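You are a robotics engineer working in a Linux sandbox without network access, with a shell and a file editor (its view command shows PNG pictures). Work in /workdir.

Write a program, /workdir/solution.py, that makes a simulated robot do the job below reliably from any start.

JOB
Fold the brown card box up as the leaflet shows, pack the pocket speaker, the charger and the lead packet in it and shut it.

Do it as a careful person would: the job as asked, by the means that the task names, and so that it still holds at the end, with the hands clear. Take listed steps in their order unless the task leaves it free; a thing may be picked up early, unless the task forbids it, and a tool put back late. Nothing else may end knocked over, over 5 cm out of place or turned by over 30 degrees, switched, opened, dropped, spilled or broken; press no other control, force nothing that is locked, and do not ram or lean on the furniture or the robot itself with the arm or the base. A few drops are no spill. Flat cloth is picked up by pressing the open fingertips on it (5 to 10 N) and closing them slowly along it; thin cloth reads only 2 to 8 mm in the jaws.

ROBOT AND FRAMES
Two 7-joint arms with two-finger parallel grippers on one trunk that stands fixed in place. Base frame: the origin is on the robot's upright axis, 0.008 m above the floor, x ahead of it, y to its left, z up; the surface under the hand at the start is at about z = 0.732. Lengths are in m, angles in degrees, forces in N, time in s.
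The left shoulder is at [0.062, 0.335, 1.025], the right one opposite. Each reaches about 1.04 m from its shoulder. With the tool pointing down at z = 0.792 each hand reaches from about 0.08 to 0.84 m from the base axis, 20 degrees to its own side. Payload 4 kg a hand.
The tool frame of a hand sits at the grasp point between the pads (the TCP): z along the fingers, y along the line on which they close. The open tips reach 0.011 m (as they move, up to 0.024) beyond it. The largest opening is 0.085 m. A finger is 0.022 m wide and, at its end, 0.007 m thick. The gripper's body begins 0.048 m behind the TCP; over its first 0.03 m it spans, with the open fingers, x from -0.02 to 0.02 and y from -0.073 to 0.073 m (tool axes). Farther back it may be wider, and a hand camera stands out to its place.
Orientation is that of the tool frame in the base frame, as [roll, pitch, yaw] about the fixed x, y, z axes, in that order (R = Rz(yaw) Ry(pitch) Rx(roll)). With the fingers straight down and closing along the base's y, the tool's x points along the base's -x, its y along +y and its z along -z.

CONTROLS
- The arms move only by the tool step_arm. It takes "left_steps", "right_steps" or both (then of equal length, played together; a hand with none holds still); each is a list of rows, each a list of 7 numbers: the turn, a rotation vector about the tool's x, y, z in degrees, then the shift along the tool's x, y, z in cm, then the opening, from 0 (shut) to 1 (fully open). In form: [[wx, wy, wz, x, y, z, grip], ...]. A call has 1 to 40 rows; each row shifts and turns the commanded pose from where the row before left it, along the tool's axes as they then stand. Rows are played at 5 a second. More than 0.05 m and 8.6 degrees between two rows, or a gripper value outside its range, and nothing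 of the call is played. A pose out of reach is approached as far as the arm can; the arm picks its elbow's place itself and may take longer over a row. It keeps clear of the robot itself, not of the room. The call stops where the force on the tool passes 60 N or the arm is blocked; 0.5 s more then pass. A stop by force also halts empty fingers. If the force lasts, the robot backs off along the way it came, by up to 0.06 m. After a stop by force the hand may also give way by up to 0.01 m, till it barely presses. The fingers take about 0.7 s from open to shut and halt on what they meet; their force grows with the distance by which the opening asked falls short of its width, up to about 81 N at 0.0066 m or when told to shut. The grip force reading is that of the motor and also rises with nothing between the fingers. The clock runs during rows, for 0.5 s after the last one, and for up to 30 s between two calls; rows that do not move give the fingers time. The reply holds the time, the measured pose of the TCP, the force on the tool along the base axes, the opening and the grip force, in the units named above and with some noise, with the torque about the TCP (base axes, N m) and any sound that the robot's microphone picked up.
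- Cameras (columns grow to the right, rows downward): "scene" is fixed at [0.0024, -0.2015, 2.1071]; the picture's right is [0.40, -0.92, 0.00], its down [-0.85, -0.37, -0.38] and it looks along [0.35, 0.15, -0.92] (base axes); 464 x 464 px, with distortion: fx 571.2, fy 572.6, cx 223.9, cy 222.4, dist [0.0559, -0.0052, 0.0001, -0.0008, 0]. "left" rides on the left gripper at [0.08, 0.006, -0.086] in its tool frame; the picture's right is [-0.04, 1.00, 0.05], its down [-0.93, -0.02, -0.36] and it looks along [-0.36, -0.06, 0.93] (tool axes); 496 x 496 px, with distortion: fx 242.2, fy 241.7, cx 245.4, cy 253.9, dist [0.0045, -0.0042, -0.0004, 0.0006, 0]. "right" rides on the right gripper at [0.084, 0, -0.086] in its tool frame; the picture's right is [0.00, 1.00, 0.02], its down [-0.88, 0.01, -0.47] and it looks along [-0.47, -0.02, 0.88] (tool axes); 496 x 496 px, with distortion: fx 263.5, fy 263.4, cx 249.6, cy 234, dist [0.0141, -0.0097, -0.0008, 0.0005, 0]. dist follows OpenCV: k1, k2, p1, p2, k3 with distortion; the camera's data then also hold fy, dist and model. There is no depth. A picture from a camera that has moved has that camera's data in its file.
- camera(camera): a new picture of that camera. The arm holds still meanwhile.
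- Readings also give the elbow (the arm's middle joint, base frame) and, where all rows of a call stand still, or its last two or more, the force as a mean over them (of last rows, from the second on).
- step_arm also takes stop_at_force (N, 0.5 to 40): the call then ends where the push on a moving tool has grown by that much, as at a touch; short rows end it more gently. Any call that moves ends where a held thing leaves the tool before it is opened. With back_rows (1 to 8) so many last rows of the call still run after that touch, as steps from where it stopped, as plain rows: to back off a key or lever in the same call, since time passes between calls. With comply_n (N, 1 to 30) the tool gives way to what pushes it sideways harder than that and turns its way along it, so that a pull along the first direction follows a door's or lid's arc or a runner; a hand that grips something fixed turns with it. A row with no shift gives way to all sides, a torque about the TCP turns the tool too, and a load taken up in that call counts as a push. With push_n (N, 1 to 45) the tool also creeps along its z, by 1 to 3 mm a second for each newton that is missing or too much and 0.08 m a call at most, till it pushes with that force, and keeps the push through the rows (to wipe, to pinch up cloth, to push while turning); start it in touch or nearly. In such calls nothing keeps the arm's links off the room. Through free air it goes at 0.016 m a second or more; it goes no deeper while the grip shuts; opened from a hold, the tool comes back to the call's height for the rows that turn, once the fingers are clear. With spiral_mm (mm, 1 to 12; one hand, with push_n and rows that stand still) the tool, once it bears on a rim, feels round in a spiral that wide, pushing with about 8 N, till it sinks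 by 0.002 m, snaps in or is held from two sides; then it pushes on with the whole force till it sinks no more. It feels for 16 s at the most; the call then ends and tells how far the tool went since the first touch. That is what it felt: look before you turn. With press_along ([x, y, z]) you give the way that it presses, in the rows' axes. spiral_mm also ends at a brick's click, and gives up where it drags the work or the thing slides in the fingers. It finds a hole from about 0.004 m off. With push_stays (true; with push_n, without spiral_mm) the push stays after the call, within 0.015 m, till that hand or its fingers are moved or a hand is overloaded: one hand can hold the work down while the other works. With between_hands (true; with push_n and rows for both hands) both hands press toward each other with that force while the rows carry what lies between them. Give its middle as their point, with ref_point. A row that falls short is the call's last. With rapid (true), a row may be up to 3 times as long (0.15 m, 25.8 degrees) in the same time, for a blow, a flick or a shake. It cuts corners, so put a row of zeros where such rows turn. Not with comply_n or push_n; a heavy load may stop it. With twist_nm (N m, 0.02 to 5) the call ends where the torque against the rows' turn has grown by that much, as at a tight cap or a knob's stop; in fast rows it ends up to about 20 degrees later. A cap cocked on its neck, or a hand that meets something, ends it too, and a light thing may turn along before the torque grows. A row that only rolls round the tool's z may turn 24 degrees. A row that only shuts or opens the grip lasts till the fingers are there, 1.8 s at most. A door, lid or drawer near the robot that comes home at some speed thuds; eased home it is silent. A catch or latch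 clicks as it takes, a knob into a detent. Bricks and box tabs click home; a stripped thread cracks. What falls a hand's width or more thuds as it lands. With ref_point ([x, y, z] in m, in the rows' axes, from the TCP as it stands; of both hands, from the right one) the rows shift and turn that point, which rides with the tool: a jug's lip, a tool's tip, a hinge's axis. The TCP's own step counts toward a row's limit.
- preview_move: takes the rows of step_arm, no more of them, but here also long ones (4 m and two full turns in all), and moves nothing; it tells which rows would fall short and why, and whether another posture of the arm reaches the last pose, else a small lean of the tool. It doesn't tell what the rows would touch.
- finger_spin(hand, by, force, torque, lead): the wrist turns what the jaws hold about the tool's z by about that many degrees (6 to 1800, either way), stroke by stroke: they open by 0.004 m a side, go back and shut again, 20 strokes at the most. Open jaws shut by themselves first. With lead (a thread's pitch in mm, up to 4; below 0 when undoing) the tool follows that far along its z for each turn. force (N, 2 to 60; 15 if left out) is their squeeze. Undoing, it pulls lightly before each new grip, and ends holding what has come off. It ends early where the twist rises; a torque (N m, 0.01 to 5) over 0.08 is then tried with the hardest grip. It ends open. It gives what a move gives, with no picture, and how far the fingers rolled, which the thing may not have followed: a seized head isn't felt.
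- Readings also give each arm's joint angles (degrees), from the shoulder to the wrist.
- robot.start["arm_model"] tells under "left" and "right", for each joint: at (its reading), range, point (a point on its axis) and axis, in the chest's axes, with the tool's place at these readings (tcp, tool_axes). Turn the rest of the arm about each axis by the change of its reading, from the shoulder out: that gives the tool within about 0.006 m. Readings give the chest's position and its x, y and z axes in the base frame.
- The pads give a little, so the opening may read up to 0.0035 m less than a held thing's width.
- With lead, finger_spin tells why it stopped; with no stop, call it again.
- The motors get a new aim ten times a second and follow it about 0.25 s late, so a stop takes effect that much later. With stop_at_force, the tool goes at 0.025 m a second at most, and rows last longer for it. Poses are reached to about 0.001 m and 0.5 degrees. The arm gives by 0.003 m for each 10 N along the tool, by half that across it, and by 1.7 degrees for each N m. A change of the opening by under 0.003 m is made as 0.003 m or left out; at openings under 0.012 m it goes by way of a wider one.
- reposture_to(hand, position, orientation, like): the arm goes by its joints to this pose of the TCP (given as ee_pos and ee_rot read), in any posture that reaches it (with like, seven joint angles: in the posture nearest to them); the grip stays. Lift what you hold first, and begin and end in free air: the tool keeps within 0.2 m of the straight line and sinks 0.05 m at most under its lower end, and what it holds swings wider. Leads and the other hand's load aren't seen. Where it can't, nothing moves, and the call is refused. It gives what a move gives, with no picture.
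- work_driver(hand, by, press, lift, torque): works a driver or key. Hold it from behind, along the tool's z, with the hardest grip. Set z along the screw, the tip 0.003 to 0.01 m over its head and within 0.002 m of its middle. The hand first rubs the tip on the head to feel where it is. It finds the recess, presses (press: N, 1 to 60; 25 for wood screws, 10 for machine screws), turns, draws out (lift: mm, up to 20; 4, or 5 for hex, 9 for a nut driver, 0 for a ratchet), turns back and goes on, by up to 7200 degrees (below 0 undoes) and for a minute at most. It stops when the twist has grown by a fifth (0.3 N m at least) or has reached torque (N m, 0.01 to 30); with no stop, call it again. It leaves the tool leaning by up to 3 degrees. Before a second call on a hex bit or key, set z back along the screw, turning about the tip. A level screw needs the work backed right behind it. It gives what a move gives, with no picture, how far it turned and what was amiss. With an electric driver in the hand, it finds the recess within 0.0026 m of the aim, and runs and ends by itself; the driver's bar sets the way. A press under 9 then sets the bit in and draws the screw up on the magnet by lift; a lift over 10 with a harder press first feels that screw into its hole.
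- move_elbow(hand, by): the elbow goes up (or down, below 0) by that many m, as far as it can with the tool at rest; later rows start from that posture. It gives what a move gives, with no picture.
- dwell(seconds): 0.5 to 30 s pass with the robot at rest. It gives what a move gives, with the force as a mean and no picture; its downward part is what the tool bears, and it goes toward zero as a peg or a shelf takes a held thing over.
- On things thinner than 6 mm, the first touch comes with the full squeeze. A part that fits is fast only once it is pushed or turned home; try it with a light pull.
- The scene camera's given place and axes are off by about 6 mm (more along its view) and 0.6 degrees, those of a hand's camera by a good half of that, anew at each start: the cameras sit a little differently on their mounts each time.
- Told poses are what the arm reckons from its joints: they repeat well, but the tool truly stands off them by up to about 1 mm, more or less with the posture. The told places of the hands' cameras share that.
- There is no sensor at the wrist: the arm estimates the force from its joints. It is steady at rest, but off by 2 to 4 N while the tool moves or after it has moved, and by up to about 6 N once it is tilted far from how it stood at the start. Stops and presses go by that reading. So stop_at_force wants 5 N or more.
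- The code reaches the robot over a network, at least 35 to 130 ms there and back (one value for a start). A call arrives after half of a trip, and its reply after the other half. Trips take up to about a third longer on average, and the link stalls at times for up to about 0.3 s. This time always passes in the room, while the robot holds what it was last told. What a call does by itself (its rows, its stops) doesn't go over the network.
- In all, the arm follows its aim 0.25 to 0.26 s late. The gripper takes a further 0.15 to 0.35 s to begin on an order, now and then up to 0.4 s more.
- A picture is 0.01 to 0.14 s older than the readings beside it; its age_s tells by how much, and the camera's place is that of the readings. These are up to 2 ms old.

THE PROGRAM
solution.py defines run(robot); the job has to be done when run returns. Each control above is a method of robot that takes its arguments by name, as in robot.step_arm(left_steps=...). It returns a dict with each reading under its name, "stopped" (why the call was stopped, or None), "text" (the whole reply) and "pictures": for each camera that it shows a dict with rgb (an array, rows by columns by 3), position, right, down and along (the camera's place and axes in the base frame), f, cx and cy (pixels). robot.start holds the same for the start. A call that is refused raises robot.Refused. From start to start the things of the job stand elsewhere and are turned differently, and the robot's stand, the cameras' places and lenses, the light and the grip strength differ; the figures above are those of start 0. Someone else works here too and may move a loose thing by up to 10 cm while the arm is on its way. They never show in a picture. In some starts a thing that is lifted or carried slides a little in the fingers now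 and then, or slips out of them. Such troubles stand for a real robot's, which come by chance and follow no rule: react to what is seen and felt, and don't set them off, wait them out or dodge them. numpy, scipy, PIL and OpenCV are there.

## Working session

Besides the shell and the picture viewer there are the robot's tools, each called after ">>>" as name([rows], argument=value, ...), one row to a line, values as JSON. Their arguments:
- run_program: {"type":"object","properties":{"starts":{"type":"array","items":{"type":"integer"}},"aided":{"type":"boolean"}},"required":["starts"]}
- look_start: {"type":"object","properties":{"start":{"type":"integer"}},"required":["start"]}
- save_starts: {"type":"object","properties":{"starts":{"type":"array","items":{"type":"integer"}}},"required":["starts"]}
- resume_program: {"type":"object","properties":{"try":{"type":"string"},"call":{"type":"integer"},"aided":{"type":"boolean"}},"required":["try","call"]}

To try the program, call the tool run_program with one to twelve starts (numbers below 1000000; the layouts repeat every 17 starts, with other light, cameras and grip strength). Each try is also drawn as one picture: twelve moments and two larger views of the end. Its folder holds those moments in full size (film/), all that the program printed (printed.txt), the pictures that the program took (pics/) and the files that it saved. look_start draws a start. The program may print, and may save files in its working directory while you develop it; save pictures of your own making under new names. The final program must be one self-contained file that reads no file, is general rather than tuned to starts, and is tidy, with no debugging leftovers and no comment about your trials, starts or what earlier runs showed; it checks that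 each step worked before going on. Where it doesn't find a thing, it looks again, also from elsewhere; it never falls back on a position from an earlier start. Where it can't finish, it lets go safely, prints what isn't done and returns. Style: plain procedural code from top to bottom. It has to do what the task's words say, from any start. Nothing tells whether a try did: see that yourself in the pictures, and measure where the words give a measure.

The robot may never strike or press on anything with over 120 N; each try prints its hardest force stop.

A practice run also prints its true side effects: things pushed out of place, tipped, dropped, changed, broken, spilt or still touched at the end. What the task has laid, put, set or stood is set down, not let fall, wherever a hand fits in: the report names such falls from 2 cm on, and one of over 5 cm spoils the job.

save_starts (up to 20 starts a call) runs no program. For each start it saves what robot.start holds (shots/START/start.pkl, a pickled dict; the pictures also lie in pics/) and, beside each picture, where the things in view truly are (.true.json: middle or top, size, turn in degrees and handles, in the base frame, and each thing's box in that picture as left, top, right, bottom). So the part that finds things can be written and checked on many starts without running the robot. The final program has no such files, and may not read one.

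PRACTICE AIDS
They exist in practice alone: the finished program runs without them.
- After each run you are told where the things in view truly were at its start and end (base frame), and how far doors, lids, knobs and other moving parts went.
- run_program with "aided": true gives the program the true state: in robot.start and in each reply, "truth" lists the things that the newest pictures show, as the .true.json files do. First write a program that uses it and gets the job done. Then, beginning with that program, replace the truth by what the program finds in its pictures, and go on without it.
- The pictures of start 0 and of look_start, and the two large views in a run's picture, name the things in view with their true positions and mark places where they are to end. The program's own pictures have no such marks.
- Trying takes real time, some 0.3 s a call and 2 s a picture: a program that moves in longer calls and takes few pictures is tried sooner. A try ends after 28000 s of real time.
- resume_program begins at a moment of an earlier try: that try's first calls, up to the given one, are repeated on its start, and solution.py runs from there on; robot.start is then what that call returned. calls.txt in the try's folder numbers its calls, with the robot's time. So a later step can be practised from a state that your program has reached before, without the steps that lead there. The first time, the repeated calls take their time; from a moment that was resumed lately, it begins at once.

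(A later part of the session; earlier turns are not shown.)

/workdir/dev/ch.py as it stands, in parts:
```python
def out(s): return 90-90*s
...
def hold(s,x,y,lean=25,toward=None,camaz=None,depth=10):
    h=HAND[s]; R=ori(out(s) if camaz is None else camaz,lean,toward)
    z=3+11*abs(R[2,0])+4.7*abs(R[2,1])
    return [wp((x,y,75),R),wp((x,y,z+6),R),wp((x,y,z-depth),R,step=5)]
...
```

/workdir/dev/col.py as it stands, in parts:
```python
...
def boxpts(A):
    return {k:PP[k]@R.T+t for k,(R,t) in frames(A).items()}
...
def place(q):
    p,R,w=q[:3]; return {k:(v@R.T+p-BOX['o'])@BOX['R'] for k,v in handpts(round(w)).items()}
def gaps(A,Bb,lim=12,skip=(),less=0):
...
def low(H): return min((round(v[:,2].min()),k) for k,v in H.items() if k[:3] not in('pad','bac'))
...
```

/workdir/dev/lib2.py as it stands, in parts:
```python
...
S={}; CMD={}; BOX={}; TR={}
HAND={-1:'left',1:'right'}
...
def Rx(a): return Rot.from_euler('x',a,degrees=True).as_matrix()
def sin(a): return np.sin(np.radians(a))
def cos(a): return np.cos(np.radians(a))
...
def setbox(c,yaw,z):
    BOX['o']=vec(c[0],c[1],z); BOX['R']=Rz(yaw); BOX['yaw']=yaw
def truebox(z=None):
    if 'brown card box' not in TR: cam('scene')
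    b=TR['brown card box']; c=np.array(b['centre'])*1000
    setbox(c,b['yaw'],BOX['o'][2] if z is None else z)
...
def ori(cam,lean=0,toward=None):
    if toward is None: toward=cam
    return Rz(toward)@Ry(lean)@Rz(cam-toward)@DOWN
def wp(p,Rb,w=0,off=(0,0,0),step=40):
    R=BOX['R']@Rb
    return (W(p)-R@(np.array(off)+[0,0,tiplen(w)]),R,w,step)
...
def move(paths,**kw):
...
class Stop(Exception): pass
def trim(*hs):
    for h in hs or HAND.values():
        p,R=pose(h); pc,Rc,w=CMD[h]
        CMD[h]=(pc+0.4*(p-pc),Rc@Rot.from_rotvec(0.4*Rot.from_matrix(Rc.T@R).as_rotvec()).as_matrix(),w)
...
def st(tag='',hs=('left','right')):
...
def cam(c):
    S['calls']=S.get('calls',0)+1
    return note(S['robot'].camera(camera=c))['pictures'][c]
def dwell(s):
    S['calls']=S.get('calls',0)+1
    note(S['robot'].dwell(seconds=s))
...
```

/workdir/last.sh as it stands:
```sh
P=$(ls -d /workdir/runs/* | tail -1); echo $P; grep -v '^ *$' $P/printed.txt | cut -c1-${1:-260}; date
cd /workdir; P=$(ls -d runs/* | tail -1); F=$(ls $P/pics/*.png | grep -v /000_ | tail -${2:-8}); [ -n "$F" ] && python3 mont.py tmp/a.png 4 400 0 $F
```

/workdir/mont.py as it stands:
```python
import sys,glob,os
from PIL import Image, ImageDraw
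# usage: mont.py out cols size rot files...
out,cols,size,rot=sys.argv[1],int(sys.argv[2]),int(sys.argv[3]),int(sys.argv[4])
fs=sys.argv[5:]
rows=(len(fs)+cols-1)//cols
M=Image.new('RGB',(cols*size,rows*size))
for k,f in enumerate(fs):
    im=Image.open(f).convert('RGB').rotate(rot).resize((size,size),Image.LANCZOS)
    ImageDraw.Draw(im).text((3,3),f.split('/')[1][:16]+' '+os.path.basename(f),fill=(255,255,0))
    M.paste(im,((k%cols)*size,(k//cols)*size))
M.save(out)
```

```bash
cd /workdir; bash last.sh 260 6
```

```text
/workdir/runs/016_start1
  4  142.3 lift       L[-6.1 33.2 6.1] e[-0.9 -2.1 -13.0] F[-1.8 -3.9 23.3] w0.0/62 R[11.8 -71.1 57.6] e[-1.8 3.3 0.1] F[3.6 -4.5 3.8] w85.1/2 | RS73 LS74 RFE90 LFE90 RBE91 LBE91 FW8 WT51 IW14 box[1.1 1.9 1.3] -87.0 t0
  5  143.9 slide      R[10.1 -72.1 17.6] e[-0.2 1.4 -2.3] F[-0.5 -0.7 6.6] w66.9/2 | RS73 LS74 RFE90 LFE90 RBE91 LBE91 WT107 IW10 box[1.1 1.9 1.3] -87.0 t0
  7  145.3 doze       R[10.0 -63.2 38.1] e[-0.0 0.9 -2.3] F[-0.1 -3.0 1.1] w65.6/1 | RS73 LS74 RFE90 LFE90 RBE91 LBE91 WT96 IW7 box[1.1 1.9 1.3] -87.0 t0
  8  146.2 doze       R[10.5 -55.1 47.6] e[-0.6 2.0 0.0] F[-2.7 -1.8 -1.6] w65.6/2 | RS73 LS74 RFE90 LFE90 RBE91 LBE91 FW11 WT98 IW7 box[1.1 1.9 1.3] -87.0 t0
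  9  147.2 doze       R[10.7 -44.3 54.8] e[-0.8 2.3 -0.5] F[-2.3 -3.7 1.8] w65.6/2 | RS73 LS74 RFE90 LFE90 RBE91 LBE91 FW23 WT105 IW7 box[1.2 2.9 1.3] -87.0 t0
 10  148.6 doze       R[10.6 -27.9 57.9] e[-0.7 4.1 -4.0] F[0.5 -9.3 10.2] w65.9/5 | RS76 LS76 RFE126 LFE126 RBE91 LBE91 FW42 WT112 IW6 box[1.2 2.9 1.3] -87.0 t0
 12  152.2 held       L[-6.1 33.9 6.3] e[-0.9 -2.8 -13.2] F[-1.1 -2.3 22.5] w0.0/62 R[10.7 -27.6 57.9] e[-0.7 3.8 -4.0] F[0.8 -8.8 9.6] w65.9/5 | RS76 LS76 RFE126 LFE126 RBE91 LBE91 FW42 WT112 IW6 box[1.2 2.9 1.3] -87.0 t0
 13  154.8 again      R[10.4 -147.0 50.6] e[-0.5 1.0 0.4] F[-1.6 -0.2 0.9] w44.5/0 | RS76 LS76 RFE90 LFE90 RBE91 LBE91 FW21 WT64 IW2 box[1.2 2.9 1.3] -87.0 t0
 14  156.8 roll       R[10.5 -91.9 51.6] e[-0.5 0.9 -0.6] F[-0.2 -1.3 1.5] w44.5/0 | RS76 LS76 RFE90 LFE90 RBE91 LBE91 FW32 WT88 IW4 box[1.2 2.9 1.3] -87.0 t0
 15  158.2 roll       R[10.8 -67.4 51.8] e[-0.8 1.4 -0.8] F[-0.5 -0.6 1.6] w44.5/1 | RS76 LS76 RFE90 LFE90 RBE91 LBE91 FW24 WT86 IW2 box[1.2 2.9 1.3] -87.0 t0
 16  159.1 roll       R[10.9 -53.8 52.3] e[-0.9 2.6 -1.3] F[1.5 -4.8 2.0] w44.5/2 | RS76 LS76 RFE90 LFE90 RBE91 LBE91 FW34 WT106 IW5 box[1.2 2.9 1.3] -87.0 t0
 17  160.1 roll       R[10.6 -42.0 55.3] e[-0.6 5.7 -4.4] F[0.2 -9.7 10.0] w44.8/4 | RS82 LS82 RFE117 LFE117 RBE91 LBE91 FW50 WT111 IW3 box[1.2 2.9 1.3] -87.0 t0
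 19  161.1 roll       R[10.6 -39.6 49.3] e[-0.6 4.1 -8.0] F[1.6 -9.1 15.1] w41.6/4 | RS83 LS83 RFE122 LFE122 RBE91 LBE91 FW51 WT111 IW2 box[1.2 2.9 1.3] -87.0 t0
 20  162.1 roll       R[10.4 -41.9 43.9] e[-0.4 4.4 -10.8] F[3.9 -9.3 23.9] w37.1/7 | RS82 LS83 RFE119 LFE119 RBE91 LBE91 FW50 WT111 IW2 box[1.2 2.9 1.3] -87.0 t0
 21  163.2 roll       R[10.3 -44.2 42.3] e[-0.3 4.7 -20.1] F[6.9 -13.6 38.4] w33.6/10 | RS82 LS82 RFE117 LFE117 RBE91 LBE91 FW50 WT115 IW-2 box[1.2 2.9 1.3] -87.0 t0
 21  163.2 STOP       L[-6.1 34.2 6.4] e[-0.9 -3.0 -13.3] F[-0.9 -1.4 21.7] w0.0/62 R[10.3 -44.2 42.3] e[-0.3 4.7 -20.1] F[6.9 -13.6 38.4] w33.6/10 | RS82 LS82 RFE117 LFE117 RBE91 LBE91 FW50 WT115 IW-2 box[1.2 2.9 1.3] -87.0 t0
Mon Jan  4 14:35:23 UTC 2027
```

View /workdir/tmp/a.png

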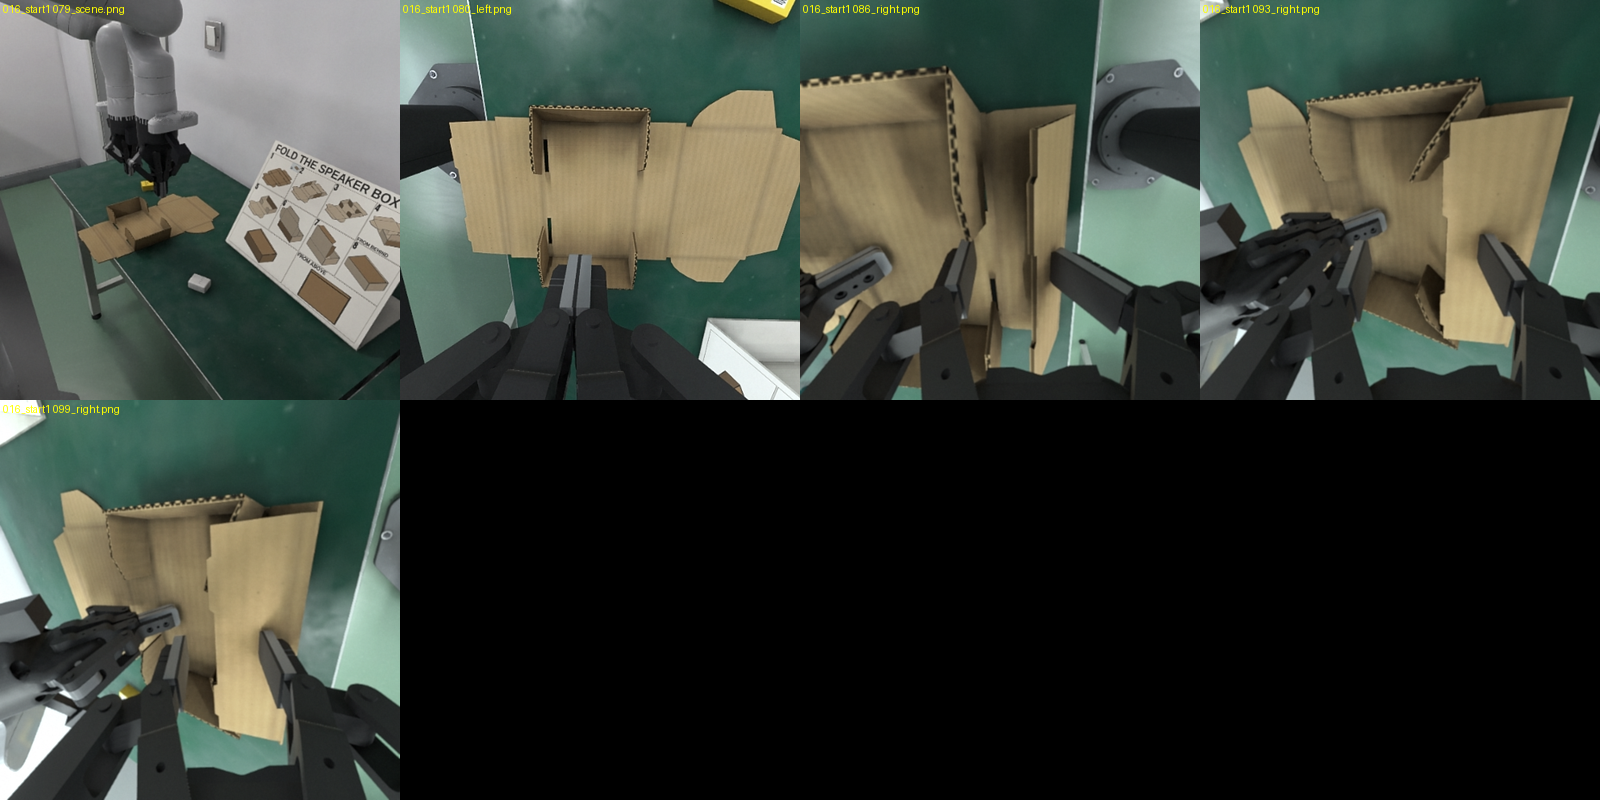

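```bash
cd /workdir; cat dev/lib2.py dev/ch.py > solution.py; cat >> solution.py <<'E'
def main():
    setbox((477,11),-87.5,748.7); cam('left'); truebox()
    s=1; h=HAND[s]; o=HAND[-s]
    def outer(y,z,lean=5,w=85,step=40): return wp((s*10,y,z),ori(out(s),lean,-90),w,(0,s*w/2,0),step)
    def inner(y,z,lean=5,w=85,step=40): return wp((s*10,y,z),ori(out(s),lean,-90),w,(0,-s*w/2,0),step)
    def mid(y,z,lean=0,w=0,step=40): return wp((s*10,y,z),ori(out(s),lean,-90),w,(0,0,0),step)
    move({o:hold(-s,-s*7,31,40,90+10*s,depth=14)})
    move({h:[outer(-163,120),outer(-163,10)]}); trim(h)
    move({h:[outer(-158,0,step=5),outer(-145,0,step=5)]+[outer(y,z,step=6) for y,z in ((-142,15),(-137,29),(-129,42),(-120,50),(-112,54))]}); st('lift')
    move({h:[outer(-110,40,3,85,8),outer(-115,24,0,85,8)]}); st('slide',[h])
    move({h:[mid(-101,24,0,24,5),mid(-101,24,0,1)]}); dwell(0.7); st('grip',[h])
    cam(h)
    for A in ((10,20,30),(45,60),(75,90),(100,)):
        move({h:[mid(-55-45.3*cos(a),24+45.3*sin(a),0,1,8) for a in A]}); st('arc',[h])
    dwell(4); cam(h); st('held')
    move({h:[mid(-55,69,0,1),mid(-75,69,0,48,4),mid(-85,105,0,48)]}); st('let go',[h])
    move({h:[inner(-125,100,38,48),inner(-122,60,38,48),inner(-100,50,38,48)]}); st('again',[h])
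    for y,z in ((-62,58),(-50,65),(-35,65),(-17,60)):
        move({h:[inner(y,z,38,48,8)]}); st('roll',[h])
    cam(h)
    for P in ((-55,32,20,42),(-55,30,3,36),(-55,22,0,32)):
        move({h:[outer(*P,5)]}); st('roll',[h])
        if np.linalg.norm(S[h+'_force'])>30: cam(h); raise Stop()
    cam(h)
    for z,w in ((14,22),(10,14),(10,11),(10,8)):
        move({h:[outer(-56,z,0,w,2)]}); st('pinch',[h])
    dwell(1);st('pinch',[h]); cam(h)
    move({h:[outer(-70,12,0,40,step=2)]}); st('open',[h])
    move({h:[outer(-70,80,0,40)]}); st('open')
    cam(h)
E
```

```text
(no output)
```

>>> resume_program(try="012_start1", call=58, aided=true)

```text
start 1: the program ran to its end; ended at 162 s after 16 calls; force stops 0; side effects: speaker box is still touched; picture: runs/017_start1/film.png
truly, at the start (base frame, m): brown card box middle [0.501, -0.023, 0.75], turned -72.0 degrees; pocket speaker middle [0.687, 0.281, 0.759], turned -144.0 degrees; brown card box inside top [0.503, -0.022, 0.752], turned -72.0 degrees; charger middle [0.509, -0.279, 0.759], turned -149.0 degrees; lead packet middle [0.613, 0.22, 0.759], turned 75.0 degrees; brown card box right front ear middle [0.457, -0.152, 0.75], turned to -0.0 degrees (shut 90.0, open 0.0); brown card box right side middle [0.535, -0.127, 0.75], turned to 0.0 degrees (shut 90.0, open 0.0); brown card box right back ear middle [0.609, -0.102, 0.75], turned to 0.0 degrees (shut 90.0, open 0.0); brown card box front wall middle [0.426, -0.047, 0.75], turned to -0.0 degrees (shut 90.0, open 0.0); brown card box wall top middle [0.401, -0.055, 0.75], turned to -0.0 degrees (shut 90.0, open 0.0); brown card box inner wall middle [0.377, -0.063, 0.75], turned to -0.0 degrees (shut 90.0, open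 0.0); brown card box back wall middle [0.576, 0.001, 0.75], turned to -0.0 degrees (shut 90.0, open 0.0); brown card box right lid wing middle [0.679, -0.068, 0.75], turned to 0.0 degrees (shut 90.0, open 0.0); leaflet middle [0.766, -0.371, 0.882], turned -87.0 degrees; brown card box lid middle [0.647, 0.024, 0.75], turned to -0.0 degrees (shut 90.0, open 0.0); brown card box left back ear middle [0.542, 0.105, 0.75], turned to 0.0 degrees (shut 90.0, open 0.0)
truly, at the end (base frame, m): brown card box middle [0.48, 0.01, 0.75], turned -87.0 degrees; pocket speaker middle [0.687, 0.281, 0.759], turned -144.0 degrees; brown card box inside top [0.481, 0.01, 0.752], turned -87.0 degrees; charger middle [0.509, -0.279, 0.759], turned -149.0 degrees; lead packet middle [0.613, 0.22, 0.759], turned 75.0 degrees; brown card box back wall middle [0.559, 0.013, 0.75], turned to 0.1 degrees (shut 90.0, open 0.0); brown card box left back ear middle [0.529, 0.08, 0.779], turned to 90.4 degrees (shut 90.0, open 0.0); brown card box inner wall middle [0.388, 0.005, 0.813], turned to 0.1 degrees (shut 90.0, open 0.0); brown card box right back ear middle [0.536, -0.056, 0.779], turned to 90.6 degrees (shut 90.0, open 0.0); brown card box wall top middle [0.394, 0.005, 0.789], turned to 26.3 degrees (shut 90.0, open 0.0); brown card box left side middle [0.475, 0.102, 0.772], turned to 73.6 degrees (shut 90.0, open 0.0); brown card box lid middle [0.633, 0.017, 0.751], turned to 0.0 degrees (shut 90.0, open 0.0); brown card box right side middle [0.484, -0.083, 0.772], turned to 73.3 degrees (shut 90.0, open 0.0); brown card box left front ear middle [0.424, 0.072, 0.78], turned to 90.1 degrees (shut 90.0, open 0.0); brown card box front wall middle [0.409, 0.006, 0.768], turned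 to 50.5 degrees (shut 90.0, open 0.0); brown card box right front ear middle [0.43, -0.059, 0.78], turned to 90.0 degrees (shut 90.0, open 0.0)
truly, parts that move: brown card box right front ear turns from 90 (shut) to 0 (open) degrees: -0 at the start, -0 to 94 on the way, 90 at the end; brown card box right side turns from 90 (shut) to 0 (open) degrees: 0 at the start, 0 to 73.3 on the way, 73.3 at the end; brown card box right back ear turns from 90 (shut) to 0 (open) degrees: 0 at the start, 0 to 90.8 on the way, 90.6 at the end; brown card box front wall turns from 90 (shut) to 0 (open) degrees: -0 at the start, -0 to 91.5 on the way, 50.5 at the end; brown card box wall top turns from 90 (shut) to 0 (open) degrees: -0 at the start, -0 to 74.9 on the way, 26.3 at the end; brown card box inner wall turns from 90 (shut) to 0 (open) degrees: -0 at the start, -8.8 to 14.3 on the way, 0.1 at the end; brown card box back wall turns from 90 (shut) to 0 (open) degrees: -0 at the start, -0 to 1.8 on the way, 0.1 at the end; brown card box right lid wing turns from 90 (shut) to 0 (open) degrees: 0 at the start, 0 to 0 on the way, 0 at the end
```

```bash
cd /workdir; bash last.sh 260 6
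```

```text
/workdir/runs/017_start1
  4  142.4 lift       L[-6.3 33.6 6.0] e[-0.7 -2.6 -12.9] F[-2.0 -4.7 24.2] w0.0/63 R[11.1 -73.4 57.7] e[-1.1 3.7 0.0] F[1.6 -5.1 3.1] w85.1/2 | RS73 LS74 RFE90 LFE90 RBE91 LBE91 FW10 WT47 IW14 box[1.2 2.9 1.3] -87.0 t0
  5  144.0 slide      R[9.0 -76.3 26.8] e[1.0 3.7 -2.7] F[-0.1 -5.2 8.7] w85.1/3 | RS73 LS74 RFE90 LFE90 RBE91 LBE91 WT58 IW10 box[1.2 2.9 1.3] -87.0 t0
  7  148.1 grip       R[10.1 -101.9 25.1] e[-0.1 1.0 -1.1] F[0.8 0.2 3.6] w2.9/72 | RS73 LS74 RFE90 LFE90 RBE91 LBE91 FW1 WT75 IW13 box[1.1 0.9 1.3] -87.0 t0
  9  149.3 arc        R[10.8 -97.2 45.3] e[-0.9 2.9 1.3] F[5.1 -0.7 0.8] w2.9/72 | RS73 LS74 RFE90 LFE90 RBE91 LBE90 FW21 WT61 IW6 BW2 box[2.0 0.9 3.3] -87.0 t2
 10  150.7 arc        R[10.7 -81.9 61.7] e[-0.9 4.0 1.5] F[4.5 -3.9 0.1] w2.9/72 | RS73 LS74 RFE90 LFE90 RBE91 LBE90 FW52 WT38 BW1 box[2.1 1.9 2.3] -87.0 t1
 11  152.1 arc        R[11.2 -59.0 68.8] e[-1.4 3.7 0.5] F[4.2 -4.6 1.4] w2.9/72 | RS73 LS74 RFE90 LFE90 RBE91 LBE90 FW82 WT16 IW-7 box[2.1 1.9 2.3] -87.0 t0
 12  152.8 arc        R[11.0 -51.5 69.0] e[-1.3 4.0 -0.4] F[6.3 -4.7 3.5] w2.9/72 | RS73 LS74 RFE93 LFE93 RBE91 LBE90 FW91 WT8 IW-9 box[2.2 2.9 1.3] -87.0 t0
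 14  157.4 held       L[-5.2 34.1 6.2] e[-1.7 -3.0 -13.1] F[-2.9 -2.0 20.2] w0.0/62 R[10.7 -50.9 69.0] e[-1.3 3.5 -0.4] F[3.6 -4.1 0.6] w2.9/72 | RS73 LS74 RFE94 LFE94 RBE91 LBE90 FW92 WT8 IW-8 box[2.2 2.9 1.3] -87.0 t0
 15  160.3 let go     R[10.4 -85.0 104.2] e[-0.4 -0.0 0.8] F[-0.1 0.2 0.0] w48.3/0 | RS73 LS74 RFE90 LFE90 RBE91 LBE90 FW50 WT26 box[1.2 2.9 1.3] -87.0 t0
   >> ["right hand out of reach, approached as far as the arm can: row 5 (row 5: the arm would meet the robot's body; short by 0.007 m and 3.0 degrees)"]
 16  162.3 STOP       L[-5.3 33.9 6.2] e[0.0 0.0 0.0] F[-0.9 -0.5 22.0] w0.0/62 R[10.1 -139.1 86.3] e[0.0 0.0 0.0] F[0.6 0.8 0.1] w48.3/0 | RS73 LS74 RFE90 LFE90 RBE91 LBE90 FW50 WT26 box[1.2 2.9 1.3] -87.0 t0
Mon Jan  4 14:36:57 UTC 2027
```

View /workdir/tmp/a.png

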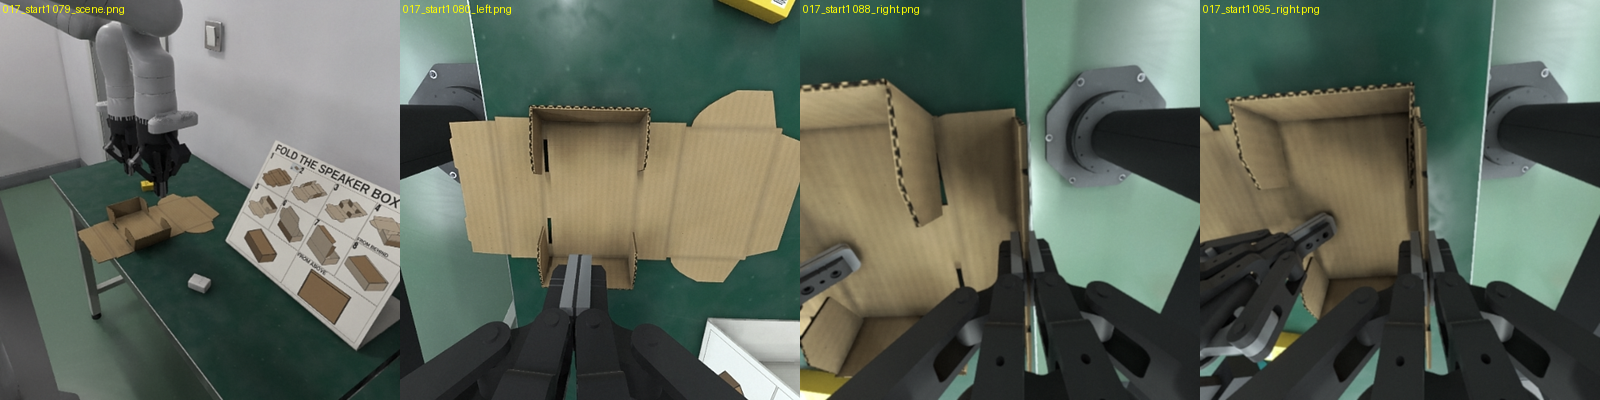

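```bash
cd /workdir; tail -4 runs/017_start1/calls.txt; cat dev/lib2.py dev/ch.py > solution.py; cat >> solution.py <<'E'
def main():
    setbox((479,10),-87.3,748.7)
    s=1; h=HAND[s]; o=HAND[-s]
    def outer(y,z,lean=5,w=85,step=40): return wp((s*10,y,z),ori(out(s),lean,-90),w,(0,s*w/2,0),step)
    def inner(y,z,lean=5,w=85,step=40): return wp((s*10,y,z),ori(out(s),lean,-90),w,(0,-s*w/2,0),step)
    def mid(y,z,lean=0,w=0,step=40): return wp((s*10,y,z),ori(out(s),lean,-90),w,(0,0,0),step)
    move({h:[inner(-120,103,10,48),inner(-115,60,15,48),inner(-100,53,20,48)]}); cam(h); st('again')
    for y,z in ((-66,58),(-50,65),(-35,65),(-16,60)):
        move({h:[inner(y,z,35,48,8)]}); st('roll',[h])
    cam(h)
    for P in ((-55,32,20,42),(-55,30,3,36),(-55,22,0,32)):
        move({h:[outer(*P,5)]}); st('roll',[h])
        if np.linalg.norm(S[h+'_force'])>30: cam(h); raise Stop()
    cam(h)
    for z,w in ((14,22),(10,14),(10,11),(10,8)):
        move({h:[outer(-56,z,0,w,2)]}); st('pinch',[h])
    dwell(1);st('pinch',[h]); cam(h)
    move({h:[outer(-70,12,0,40,step=2)]}); st('open',[h])
    move({h:[outer(-70,80,0,40)]}); st('open')
    cam(h)
E
```

```text
71 157.4 s dwell
72 157.4 s camera
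73 160.3 s step_arm
74 162.3 s step_arm
```

>>> resume_program(try="017_start1", call=73, aided=true)

```text
start 1: the program ran to its end; ended at 164 s after 3 calls; force stops 0; side effects: speaker box is still touched; speaker box inner is still touched; picture: runs/018_start1/film.png
truly, at the start (base frame, m): brown card box middle [0.501, -0.023, 0.75], turned -72.0 degrees; pocket speaker middle [0.687, 0.281, 0.759], turned -144.0 degrees; brown card box inside top [0.503, -0.022, 0.752], turned -72.0 degrees; charger middle [0.509, -0.279, 0.759], turned -149.0 degrees; lead packet middle [0.613, 0.22, 0.759], turned 75.0 degrees; brown card box right front ear middle [0.457, -0.152, 0.75], turned to -0.0 degrees (shut 90.0, open 0.0); brown card box right side middle [0.535, -0.127, 0.75], turned to 0.0 degrees (shut 90.0, open 0.0); brown card box right back ear middle [0.609, -0.102, 0.75], turned to 0.0 degrees (shut 90.0, open 0.0); brown card box front wall middle [0.426, -0.047, 0.75], turned to -0.0 degrees (shut 90.0, open 0.0); brown card box wall top middle [0.401, -0.055, 0.75], turned to -0.0 degrees (shut 90.0, open 0.0); brown card box inner wall middle [0.377, -0.063, 0.75], turned to -0.0 degrees (shut 90.0, open 0.0); brown card box back wall middle [0.576, 0.001, 0.75], turned to -0.0 degrees (shut 90.0, open 0.0); brown card box right lid wing middle [0.679, -0.068, 0.75], turned to 0.0 degrees (shut 90.0, open 0.0); leaflet middle [0.766, -0.371, 0.882], turned -87.0 degrees; brown card box lid middle [0.647, 0.024, 0.75], turned to -0.0 degrees (shut 90.0, open 0.0); brown card box left back ear middle [0.542, 0.105, 0.75], turned to 0.0 degrees (shut 90.0, open 0.0)
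truly, at the end (base frame, m): brown card box middle [0.48, 0.01, 0.75], turned -87.0 degrees; pocket speaker middle [0.687, 0.281, 0.759], turned -144.0 degrees; brown card box inside top [0.481, 0.01, 0.752], turned -87.0 degrees; charger middle [0.509, -0.279, 0.759], turned -149.0 degrees; lead packet middle [0.613, 0.22, 0.759], turned 75.0 degrees; brown card box wall top middle [0.411, 0.006, 0.797], turned to 30.2 degrees (shut 90.0, open 0.0); brown card box back wall middle [0.559, 0.013, 0.75], turned to 0.1 degrees (shut 90.0, open 0.0); brown card box inner wall middle [0.417, 0.007, 0.822], turned to 0.4 degrees (shut 90.0, open 0.0); brown card box front wall middle [0.417, 0.007, 0.772], turned to 73.2 degrees (shut 90.0, open 0.0); brown card box left back ear middle [0.529, 0.08, 0.779], turned to 90.4 degrees (shut 90.0, open 0.0); brown card box right back ear middle [0.536, -0.056, 0.779], turned to 90.6 degrees (shut 90.0, open 0.0); brown card box right front ear middle [0.43, -0.059, 0.78], turned to 90.0 degrees (shut 90.0, open 0.0); brown card box left side middle [0.475, 0.102, 0.772], turned to 73.6 degrees (shut 90.0, open 0.0); brown card box left front ear middle [0.424, 0.072, 0.78], turned to 90.1 degrees (shut 90.0, open 0.0); brown card box lid middle [0.633, 0.017, 0.751], turned to 0.0 degrees (shut 90.0, open 0.0); brown card box right side middle [0.484, -0.083, 0.772], turned to 73.3 degrees (shut 90.0, open 0.0)
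truly, parts that move: brown card box right front ear turns from 90 (shut) to 0 (open) degrees: -0 at the start, -0 to 94 on the way, 90 at the end; brown card box right side turns from 90 (shut) to 0 (open) degrees: 0 at the start, 0 to 73.3 on the way, 73.3 at the end; brown card box right back ear turns from 90 (shut) to 0 (open) degrees: 0 at the start, 0 to 90.8 on the way, 90.6 at the end; brown card box front wall turns from 90 (shut) to 0 (open) degrees: -0 at the start, -0 to 91.5 on the way, 73.2 at the end; brown card box wall top turns from 90 (shut) to 0 (open) degrees: -0 at the start, -0 to 74.9 on the way, 30.2 at the end; brown card box inner wall turns from 90 (shut) to 0 (open) degrees: -0 at the start, -8.8 to 14.3 on the way, 0.4 at the end; brown card box back wall turns from 90 (shut) to 0 (open) degrees: -0 at the start, -0 to 1.8 on the way, 0.1 at the end; brown card box right lid wing turns from 90 (shut) to 0 (open) degrees: 0 at the start, 0 to 0 on the way, 0 at the end
```

```bash
cd /workdir; bash last.sh 260 5
```

```text
/workdir/runs/018_start1
  2  161.9 again      L[-6.7 31.9 6.1] e[0.0 0.0 0.0] F[-0.7 -0.5 21.8] w0.0/62 R[9.4 -123.1 45.2] e[0.6 0.5 -0.4] F[-2.0 -0.0 2.1] w48.3/0 | RS73 LS74 RFE90 LFE90 RBE91 LBE90 FW52 WT26 box[0.0 1.0 1.3] -87.0 t0
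   >> ["right hand out of reach, approached as far as the arm can: row 5 (row 5: the arm would meet the robot's body; short by 0.004 m and 2.0 degrees)"]
  3  163.5 STOP       L[-6.7 31.9 6.1] e[0.0 0.0 0.0] F[-0.9 -0.6 22.0] w0.0/62 R[9.6 -91.1 45.4] e[0.0 0.0 0.0] F[-0.1 -1.4 0.1] w48.3/0 | RS73 LS74 RFE90 LFE90 RBE91 LBE90 FW73 WT30 box[0.0 1.0 1.3] -87.0 t0
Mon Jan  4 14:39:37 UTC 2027
```

View /workdir/tmp/a.png

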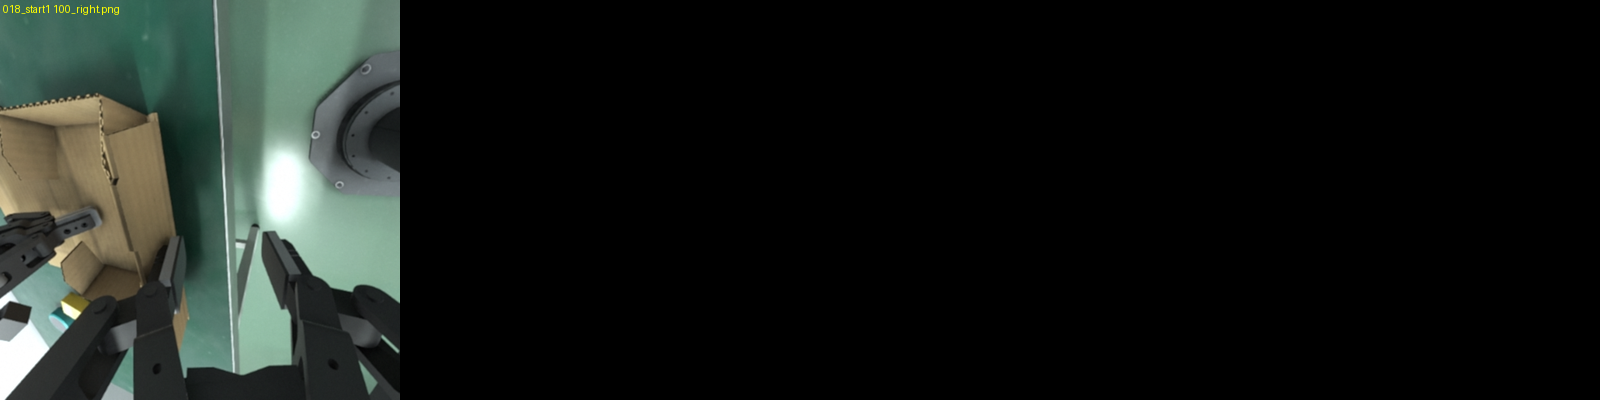

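```bash
cd /workdir; sed -i 's/inner(y,z,35,48,8)/inner(y,z,28,48,8)/; s/((-66,58),(-50,65),(-35,65),(-16,60))/((-66,58),(-50,63),(-35,61),(-13,57))/' solution.py; sed -i "s/    cam(h)\$/    cam(h); print(S[h+'_joint angles'],S[h+'_elbow'])/" solution.py
```

```text
(no output)
```

>>> resume_program(try="017_start1", call=73, aided=true)

```text
start 1: the program ran to its end; ended at 170 s after 9 calls; force stops 0; side effects: speaker box is still touched; speaker box inner is still touched; picture: runs/019_start1/film.png
truly, at the start (base frame, m): brown card box middle [0.501, -0.023, 0.75], turned -72.0 degrees; pocket speaker middle [0.687, 0.281, 0.759], turned -144.0 degrees; brown card box inside top [0.503, -0.022, 0.752], turned -72.0 degrees; charger middle [0.509, -0.279, 0.759], turned -149.0 degrees; lead packet middle [0.613, 0.22, 0.759], turned 75.0 degrees; brown card box right front ear middle [0.457, -0.152, 0.75], turned to -0.0 degrees (shut 90.0, open 0.0); brown card box right side middle [0.535, -0.127, 0.75], turned to 0.0 degrees (shut 90.0, open 0.0); brown card box right back ear middle [0.609, -0.102, 0.75], turned to 0.0 degrees (shut 90.0, open 0.0); brown card box front wall middle [0.426, -0.047, 0.75], turned to -0.0 degrees (shut 90.0, open 0.0); brown card box wall top middle [0.401, -0.055, 0.75], turned to -0.0 degrees (shut 90.0, open 0.0); brown card box inner wall middle [0.377, -0.063, 0.75], turned to -0.0 degrees (shut 90.0, open 0.0); brown card box back wall middle [0.576, 0.001, 0.75], turned to -0.0 degrees (shut 90.0, open 0.0); brown card box right lid wing middle [0.679, -0.068, 0.75], turned to 0.0 degrees (shut 90.0, open 0.0); leaflet middle [0.766, -0.371, 0.882], turned -87.0 degrees; brown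 card box lid middle [0.647, 0.024, 0.75], turned to -0.0 degrees (shut 90.0, open 0.0); brown card box left back ear middle [0.542, 0.105, 0.75], turned to 0.0 degrees (shut 90.0, open 0.0)
truly, at the end (base frame, m): brown card box middle [0.481, 0.01, 0.75], turned -87.0 degrees; pocket speaker middle [0.687, 0.281, 0.759], turned -144.0 degrees; charger middle [0.509, -0.279, 0.759], turned -149.0 degrees; lead packet middle [0.613, 0.22, 0.759], turned 75.0 degrees; brown card box wall top middle [0.434, 0.007, 0.797], turned to 53.7 degrees (shut 90.0, open 0.0); brown card box inner wall middle [0.458, 0.008, 0.807], turned to 4.6 degrees (shut 90.0, open 0.0); brown card box front wall middle [0.428, 0.007, 0.773], turned to 98.2 degrees (shut 90.0, open 0.0); brown card box back wall middle [0.56, 0.014, 0.75], turned to 0.1 degrees (shut 90.0, open 0.0); brown card box left back ear middle [0.531, 0.082, 0.78], turned to 90.4 degrees (shut 90.0, open 0.0); brown card box right front ear middle [0.451, -0.064, 0.778], turned to 131.9 degrees (shut 90.0, open 0.0); brown card box right back ear middle [0.538, -0.056, 0.779], turned to 90.6 degrees (shut 90.0, open 0.0); brown card box left front ear middle [0.441, 0.079, 0.779], turned to 124.3 degrees (shut 90.0, open 0.0); brown card box left side middle [0.477, 0.103, 0.772], turned to 71.5 degrees (shut 90.0, open 0.0); brown card box right side middle [0.486, -0.083, 0.772], turned to 74.5 degrees (shut 90.0, open 0.0); brown card box lid middle [0.634, 0.017, 0.75], turned to -0.1 degrees (shut 90.0, open 0.0); brown card box right lid wing middle [0.642, -0.08, 0.75], turned to 0.0 degrees (shut 90.0, open 0.0)
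truly, parts that move: brown card box right front ear turns from 90 (shut) to 0 (open) degrees: -0 at the start, -0 to 132 on the way, 131.9 at the end; brown card box right side turns from 90 (shut) to 0 (open) degrees: 0 at the start, 0 to 77.2 on the way, 74.5 at the end; brown card box right back ear turns from 90 (shut) to 0 (open) degrees: 0 at the start, 0 to 90.6 on the way, 90.6 at the end; brown card box front wall turns from 90 (shut) to 0 (open) degrees: -0 at the start, -0 to 98.2 on the way, 98.2 at the end; brown card box wall top turns from 90 (shut) to 0 (open) degrees: -0 at the start, -0 to 61.5 on the way, 53.7 at the end; brown card box inner wall turns from 90 (shut) to 0 (open) degrees: -0 at the start, -0 to 9.6 on the way, 4.6 at the end; brown card box back wall turns from 90 (shut) to 0 (open) degrees: -0 at the start, -0 to 0.1 on the way, 0.1 at the end; brown card box right lid wing turns from 90 (shut) to 0 (open) degrees: 0 at the start, 0 to 0 on the way, 0 at the end
```

```bash
cd /workdir; bash last.sh 260 5
```

```text
/workdir/runs/019_start1
  2  161.9 again      L[-6.7 31.9 6.1] e[0.0 0.0 0.0] F[-0.7 -0.5 21.8] w0.0/62 R[9.4 -123.1 45.2] e[0.6 0.5 -0.4] F[-2.0 -0.0 2.1] w48.3/0 | RS73 LS74 RFE90 LFE90 RBE91 LBE90 FW52 WT26 box[0.0 1.0 1.3] -87.0 t0
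  3  163.5 roll       R[9.5 -87.3 47.5] e[0.5 0.2 -0.7] F[0.6 -1.9 0.8] w48.3/0 | RS73 LS74 RFE90 LFE90 RBE91 LBE90 FW78 WT31 box[0.0 1.0 1.3] -87.0 t0
  4  164.7 roll       R[9.6 -72.0 52.7] e[0.3 0.8 -0.9] F[-0.3 -1.3 0.9] w48.3/0 | RS73 LS74 RFE95 LFE95 RBE91 LBE90 FW89 WT33 IW1 box[0.0 1.0 1.3] -87.0 t0
  5  165.7 roll       R[9.7 -56.5 51.0] e[0.2 0.3 -1.2] F[0.6 -1.5 3.0] w48.3/0 | RS74 LS74 RFE108 LFE108 RBE91 LBE90 FW95 WT42 IW3 box[0.0 1.0 1.3] -87.0 t0
  6  166.8 roll       R[10.0 -34.7 48.2] e[-0.0 0.4 -2.2] F[0.6 -0.4 5.6] w49.3/1 | RS74 LS74 RFE118 LFE118 RBE91 LBE90 FW96 WT53 IW5 box[0.0 1.0 1.3] -87.0 t0
[76.9, 38.9, 32.4, 117.1, 10.0, 10.2, -150.9] [0.1271, -0.071, 1.35]
  8  168.1 roll       R[9.6 -35.0 44.7] e[0.4 -0.2 -5.2] F[-0.1 -0.8 8.8] w43.5/4 | RS77 LS77 RFE125 LFE124 RBE91 LBE90 FW96 WT62 IW10 box[0.0 1.0 1.3] -87.0 t0
   >> ['stopped in row 3 (right hand): the held thing left the tool; the commanded pose is now the measured one']
  9  169.9 STOP       L[-6.6 32.8 7.0] e[0.0 0.0 0.0] F[0.7 -1.5 1.2] w0.0/62 R[8.9 -38.3 37.4] e[0.0 0.0 0.0] F[0.9 -2.8 5.9] w35.2/0 | RS74 LS72 RFE132 LFE124 RBE91 LBE90 FW98 WT54 IW5 box[0.1 2.0 1.3] -87.0 t0
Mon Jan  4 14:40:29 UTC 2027
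```

View /workdir/tmp/a.png

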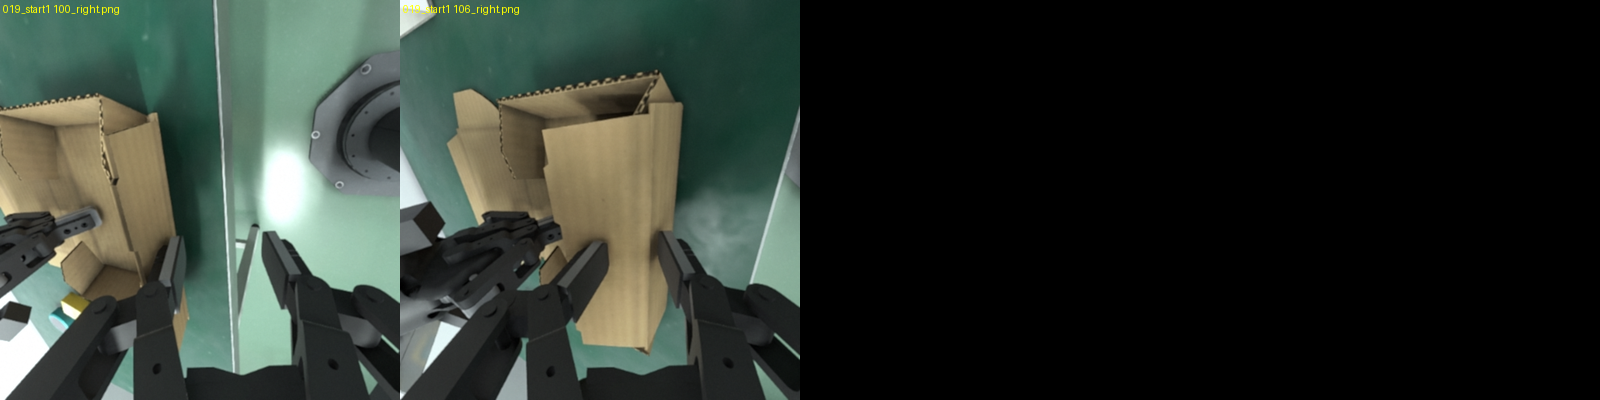

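```bash
cd /workdir
cat > tmp/t.py <<'E'
exec(open('dev/col.py').read())
def outer(y,z,lean=5,w=85,x=0): return wp((x,y,z),ori(0,lean,-90),w,(0,w/2,0))
def roll(y,z,lean,xo,yaw):
    R=ori(90+yaw,lean,yaw); sg=np.sign(R[0,1])
    return wp((xo-85*abs(R[0,1]),y,z),R,85,(0,-sg*42.5,0))
T=dict(RS=74,LS=90,RFE=90,LFE=90,RBE=90,LBE=90); U=dict(T,RS=90,FW=90)
states=[(dict(T,FW=0,WT=58,IW=10),outer(-115,24,0,85,10)),(dict(T,FW=90),outer(-57,69,0,3,10)),(dict(T,FW=50,WT=26),roll(-125,62,25,108,15)),(dict(T,FW=88,WT=33),roll(-55,70,29,108,15)),(dict(U,WT=33),roll(-55,70,29,88,15)),(dict(U,WT=55),roll(-35,68,28,88,8)),(dict(U,WT=78),roll(-15,58,20,88,0)),(dict(U,WT=90),roll(-10,48,13,88,0)),(dict(U,WT=90,IW=40),roll(-10,25,6,88,0)),(dict(U,WT=90,IW=90),roll(-37,10,0,88,0))]
print(gaps(place(wp((-90,12,20),ori(90,15,90),36)),boxpts(dict(T,LS=74)),14,(),1.5))
for y,le in ((12,15),(15,20)):
    H=place(wp((-86.5,y,20),ori(90,le,90),3))
    print('holder',y,le,low(H))
    for A,o in states:
        P=boxpts(A); Q=dict(P); del Q['LS']
        print('   |',gaps(H,Q,10,(),1.5),'|',gaps(H,place(o),25),'|',gaps(place(o),P,8,(),1.5))
E
python3 tmp/t.py
```

```text
pad-/LS:8 spring+/LBE:10 back-/LS:12
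holder 12 15 (47, 'link+')
   |  |  | back+/IW:-1 pad+/IW:-1
   |  |  | pad+/IW:-1 pad-/IW:1 back+/IW:3 back-/IW:6
   |  |  | 
   |  |  | pad-/IW:-1 back-/IW:5
   |  |  | pad+/RS:-1 pad-/IW:1 back+/RS:5 palm/IW:6 back-/IW:7
   |  |  | pad+/RS:-1 pad-/IW:-1 back-/IW:4 back+/RS:6
   |  |  | pad-/IW:-1 pad+/RS:0 back-/IW:3 back+/RS:7
   |  | link+/link-:21 | pad+/RS:0 pad-/IW:0 back-/IW:3 back+/RS:7
   |  | link+/link-:19 | pad+/RS:0 pad-/IW:1 back-/IW:5 back+/RS:7
   |  |  | link-/IW:-1 link-/WT:-1 pad+/RS:0 pad-/IW:1 pad-/WT:1
holder 15 20 (45, 'link+')
   | spring+/LBE:9 spring-/LBE:10 |  | back+/IW:-1 pad+/IW:-1
   | spring+/LBE:9 spring-/LBE:10 |  | pad+/IW:-1 pad-/IW:1 back+/IW:3 back-/IW:6
   | spring+/LBE:9 spring-/LBE:10 |  | 
   | spring+/LBE:9 spring-/LBE:10 |  | pad-/IW:-1 back-/IW:5
   | spring+/LBE:9 spring-/LBE:10 |  | pad+/RS:-1 pad-/IW:1 back+/RS:5 palm/IW:6 back-/IW:7
   | spring+/LBE:9 spring-/LBE:10 |  | pad+/RS:-1 pad-/IW:-1 back-/IW:4 back+/RS:6
   | spring+/LBE:9 spring-/LBE:10 |  | pad-/IW:-1 pad+/RS:0 back-/IW:3 back+/RS:7
   | spring+/LBE:9 spring-/LBE:10 |  | pad+/RS:0 pad-/IW:0 back-/IW:3 back+/RS:7
   | spring+/LBE:9 spring-/LBE:10 |  | pad+/RS:0 pad-/IW:1 back-/IW:5 back+/RS:7
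   | spring+/LBE:9 spring-/LBE:10 |  | link-/IW:-1 link-/WT:-1 pad+/RS:0 pad-/IW:1 pad-/WT:1
```

```bash
cd /workdir; cat >> dev/ch.py <<'E'
def grab_side():
    R=ori(90,15,90)
    move({'left':[wp((-92,12,110),R,36),wp((-92,12,20),R,36,step=20)]}); trim('left')
    move({'left':[wp((-86.5,12,20),R,12,step=2),wp((-86.5,12,20),R,0)]}); dwell(0.5); st('side grip',['left'])
def front_up():
    h='right'
    def outer(y,z,lean=5,w=85,step=40): return wp((0,y,z),ori(0,lean,-90),w,(0,w/2,0),step)
    def mid(y,z,w=0,step=40): return wp((0,y,z),ori(0),w,(0,0,0),step)
    move({h:[outer(-163,120),outer(-163,10)]}); trim(h)
    move({h:[outer(-158,0,step=5),outer(-145,0,step=5)]+[outer(y,z,step=6) for y,z in ((-142,15),(-137,29),(-129,42),(-120,50),(-110,54))]}); st('lift')
    move({h:[outer(-106,42,3,85,8),outer(-108,24,0,85,8)]}); st('slide',[h])
    move({h:[mid(-101,24,24,5),mid(-101,24,1)]}); dwell(0.5); st('grip',[h])
    move({h:[mid(-55-45.3*cos(a),24+45.3*sin(a),1,8) for a in (10,20,30,45,60,75,90,94)]}); st('arc',[h])
    dwell(4); cam(h); st('held')
    move({h:[mid(-55,69,1),mid(-75,69,48,4),mid(-85,110,48)]}); st('let go',[h])
def roll_over():
    h='right'
    def roll(y,z,lean,xo,yaw,pitch=0,step=8):
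        R=Rx(-pitch)@ori(90+yaw,lean,yaw)
        return wp((xo-85*R[0,1],y,z),R,85,(0,-42.5,0),step)
    move({h:[roll(-130,150,25,108,15,0,40),roll(-130,62,25,108,15,0,25)]}); trim(h); st('behind',[h])
    for P in (((-85,66,27,108,15),(-55,70,29,108,15)),((-55,70,29,85,15),),((-35,68,28,85,8),),((-15,58,20,85,0),),((-10,47,13,85,0),),((-10,25,6,85,0),),((-17,16,4,85,0,3),),((-27,11,2,85,0,6),),((-37,10,0,85,0,6),),((-43,10,0,85,0,6),)):
        move({h:[roll(*p) for p in P]}); st('roll',[h])
        if P[0][1] in (70,47,16,10): cam(h)
        if np.linalg.norm(S[h+'_force'])>30: cam(h); raise Stop()
    move({h:[roll(-20,15,0,95,0),roll(-20,120,0,100,0,0,30)]}); st('away'); cam(h)
E
cat dev/lib2.py dev/ch.py > solution.py; cat >> solution.py <<'E'
def main():
    setbox((477,11),-87.5,748.7); cam('left'); truebox()
    grab_side(); front_up(); roll_over()
E
```

```text
(no output)
```

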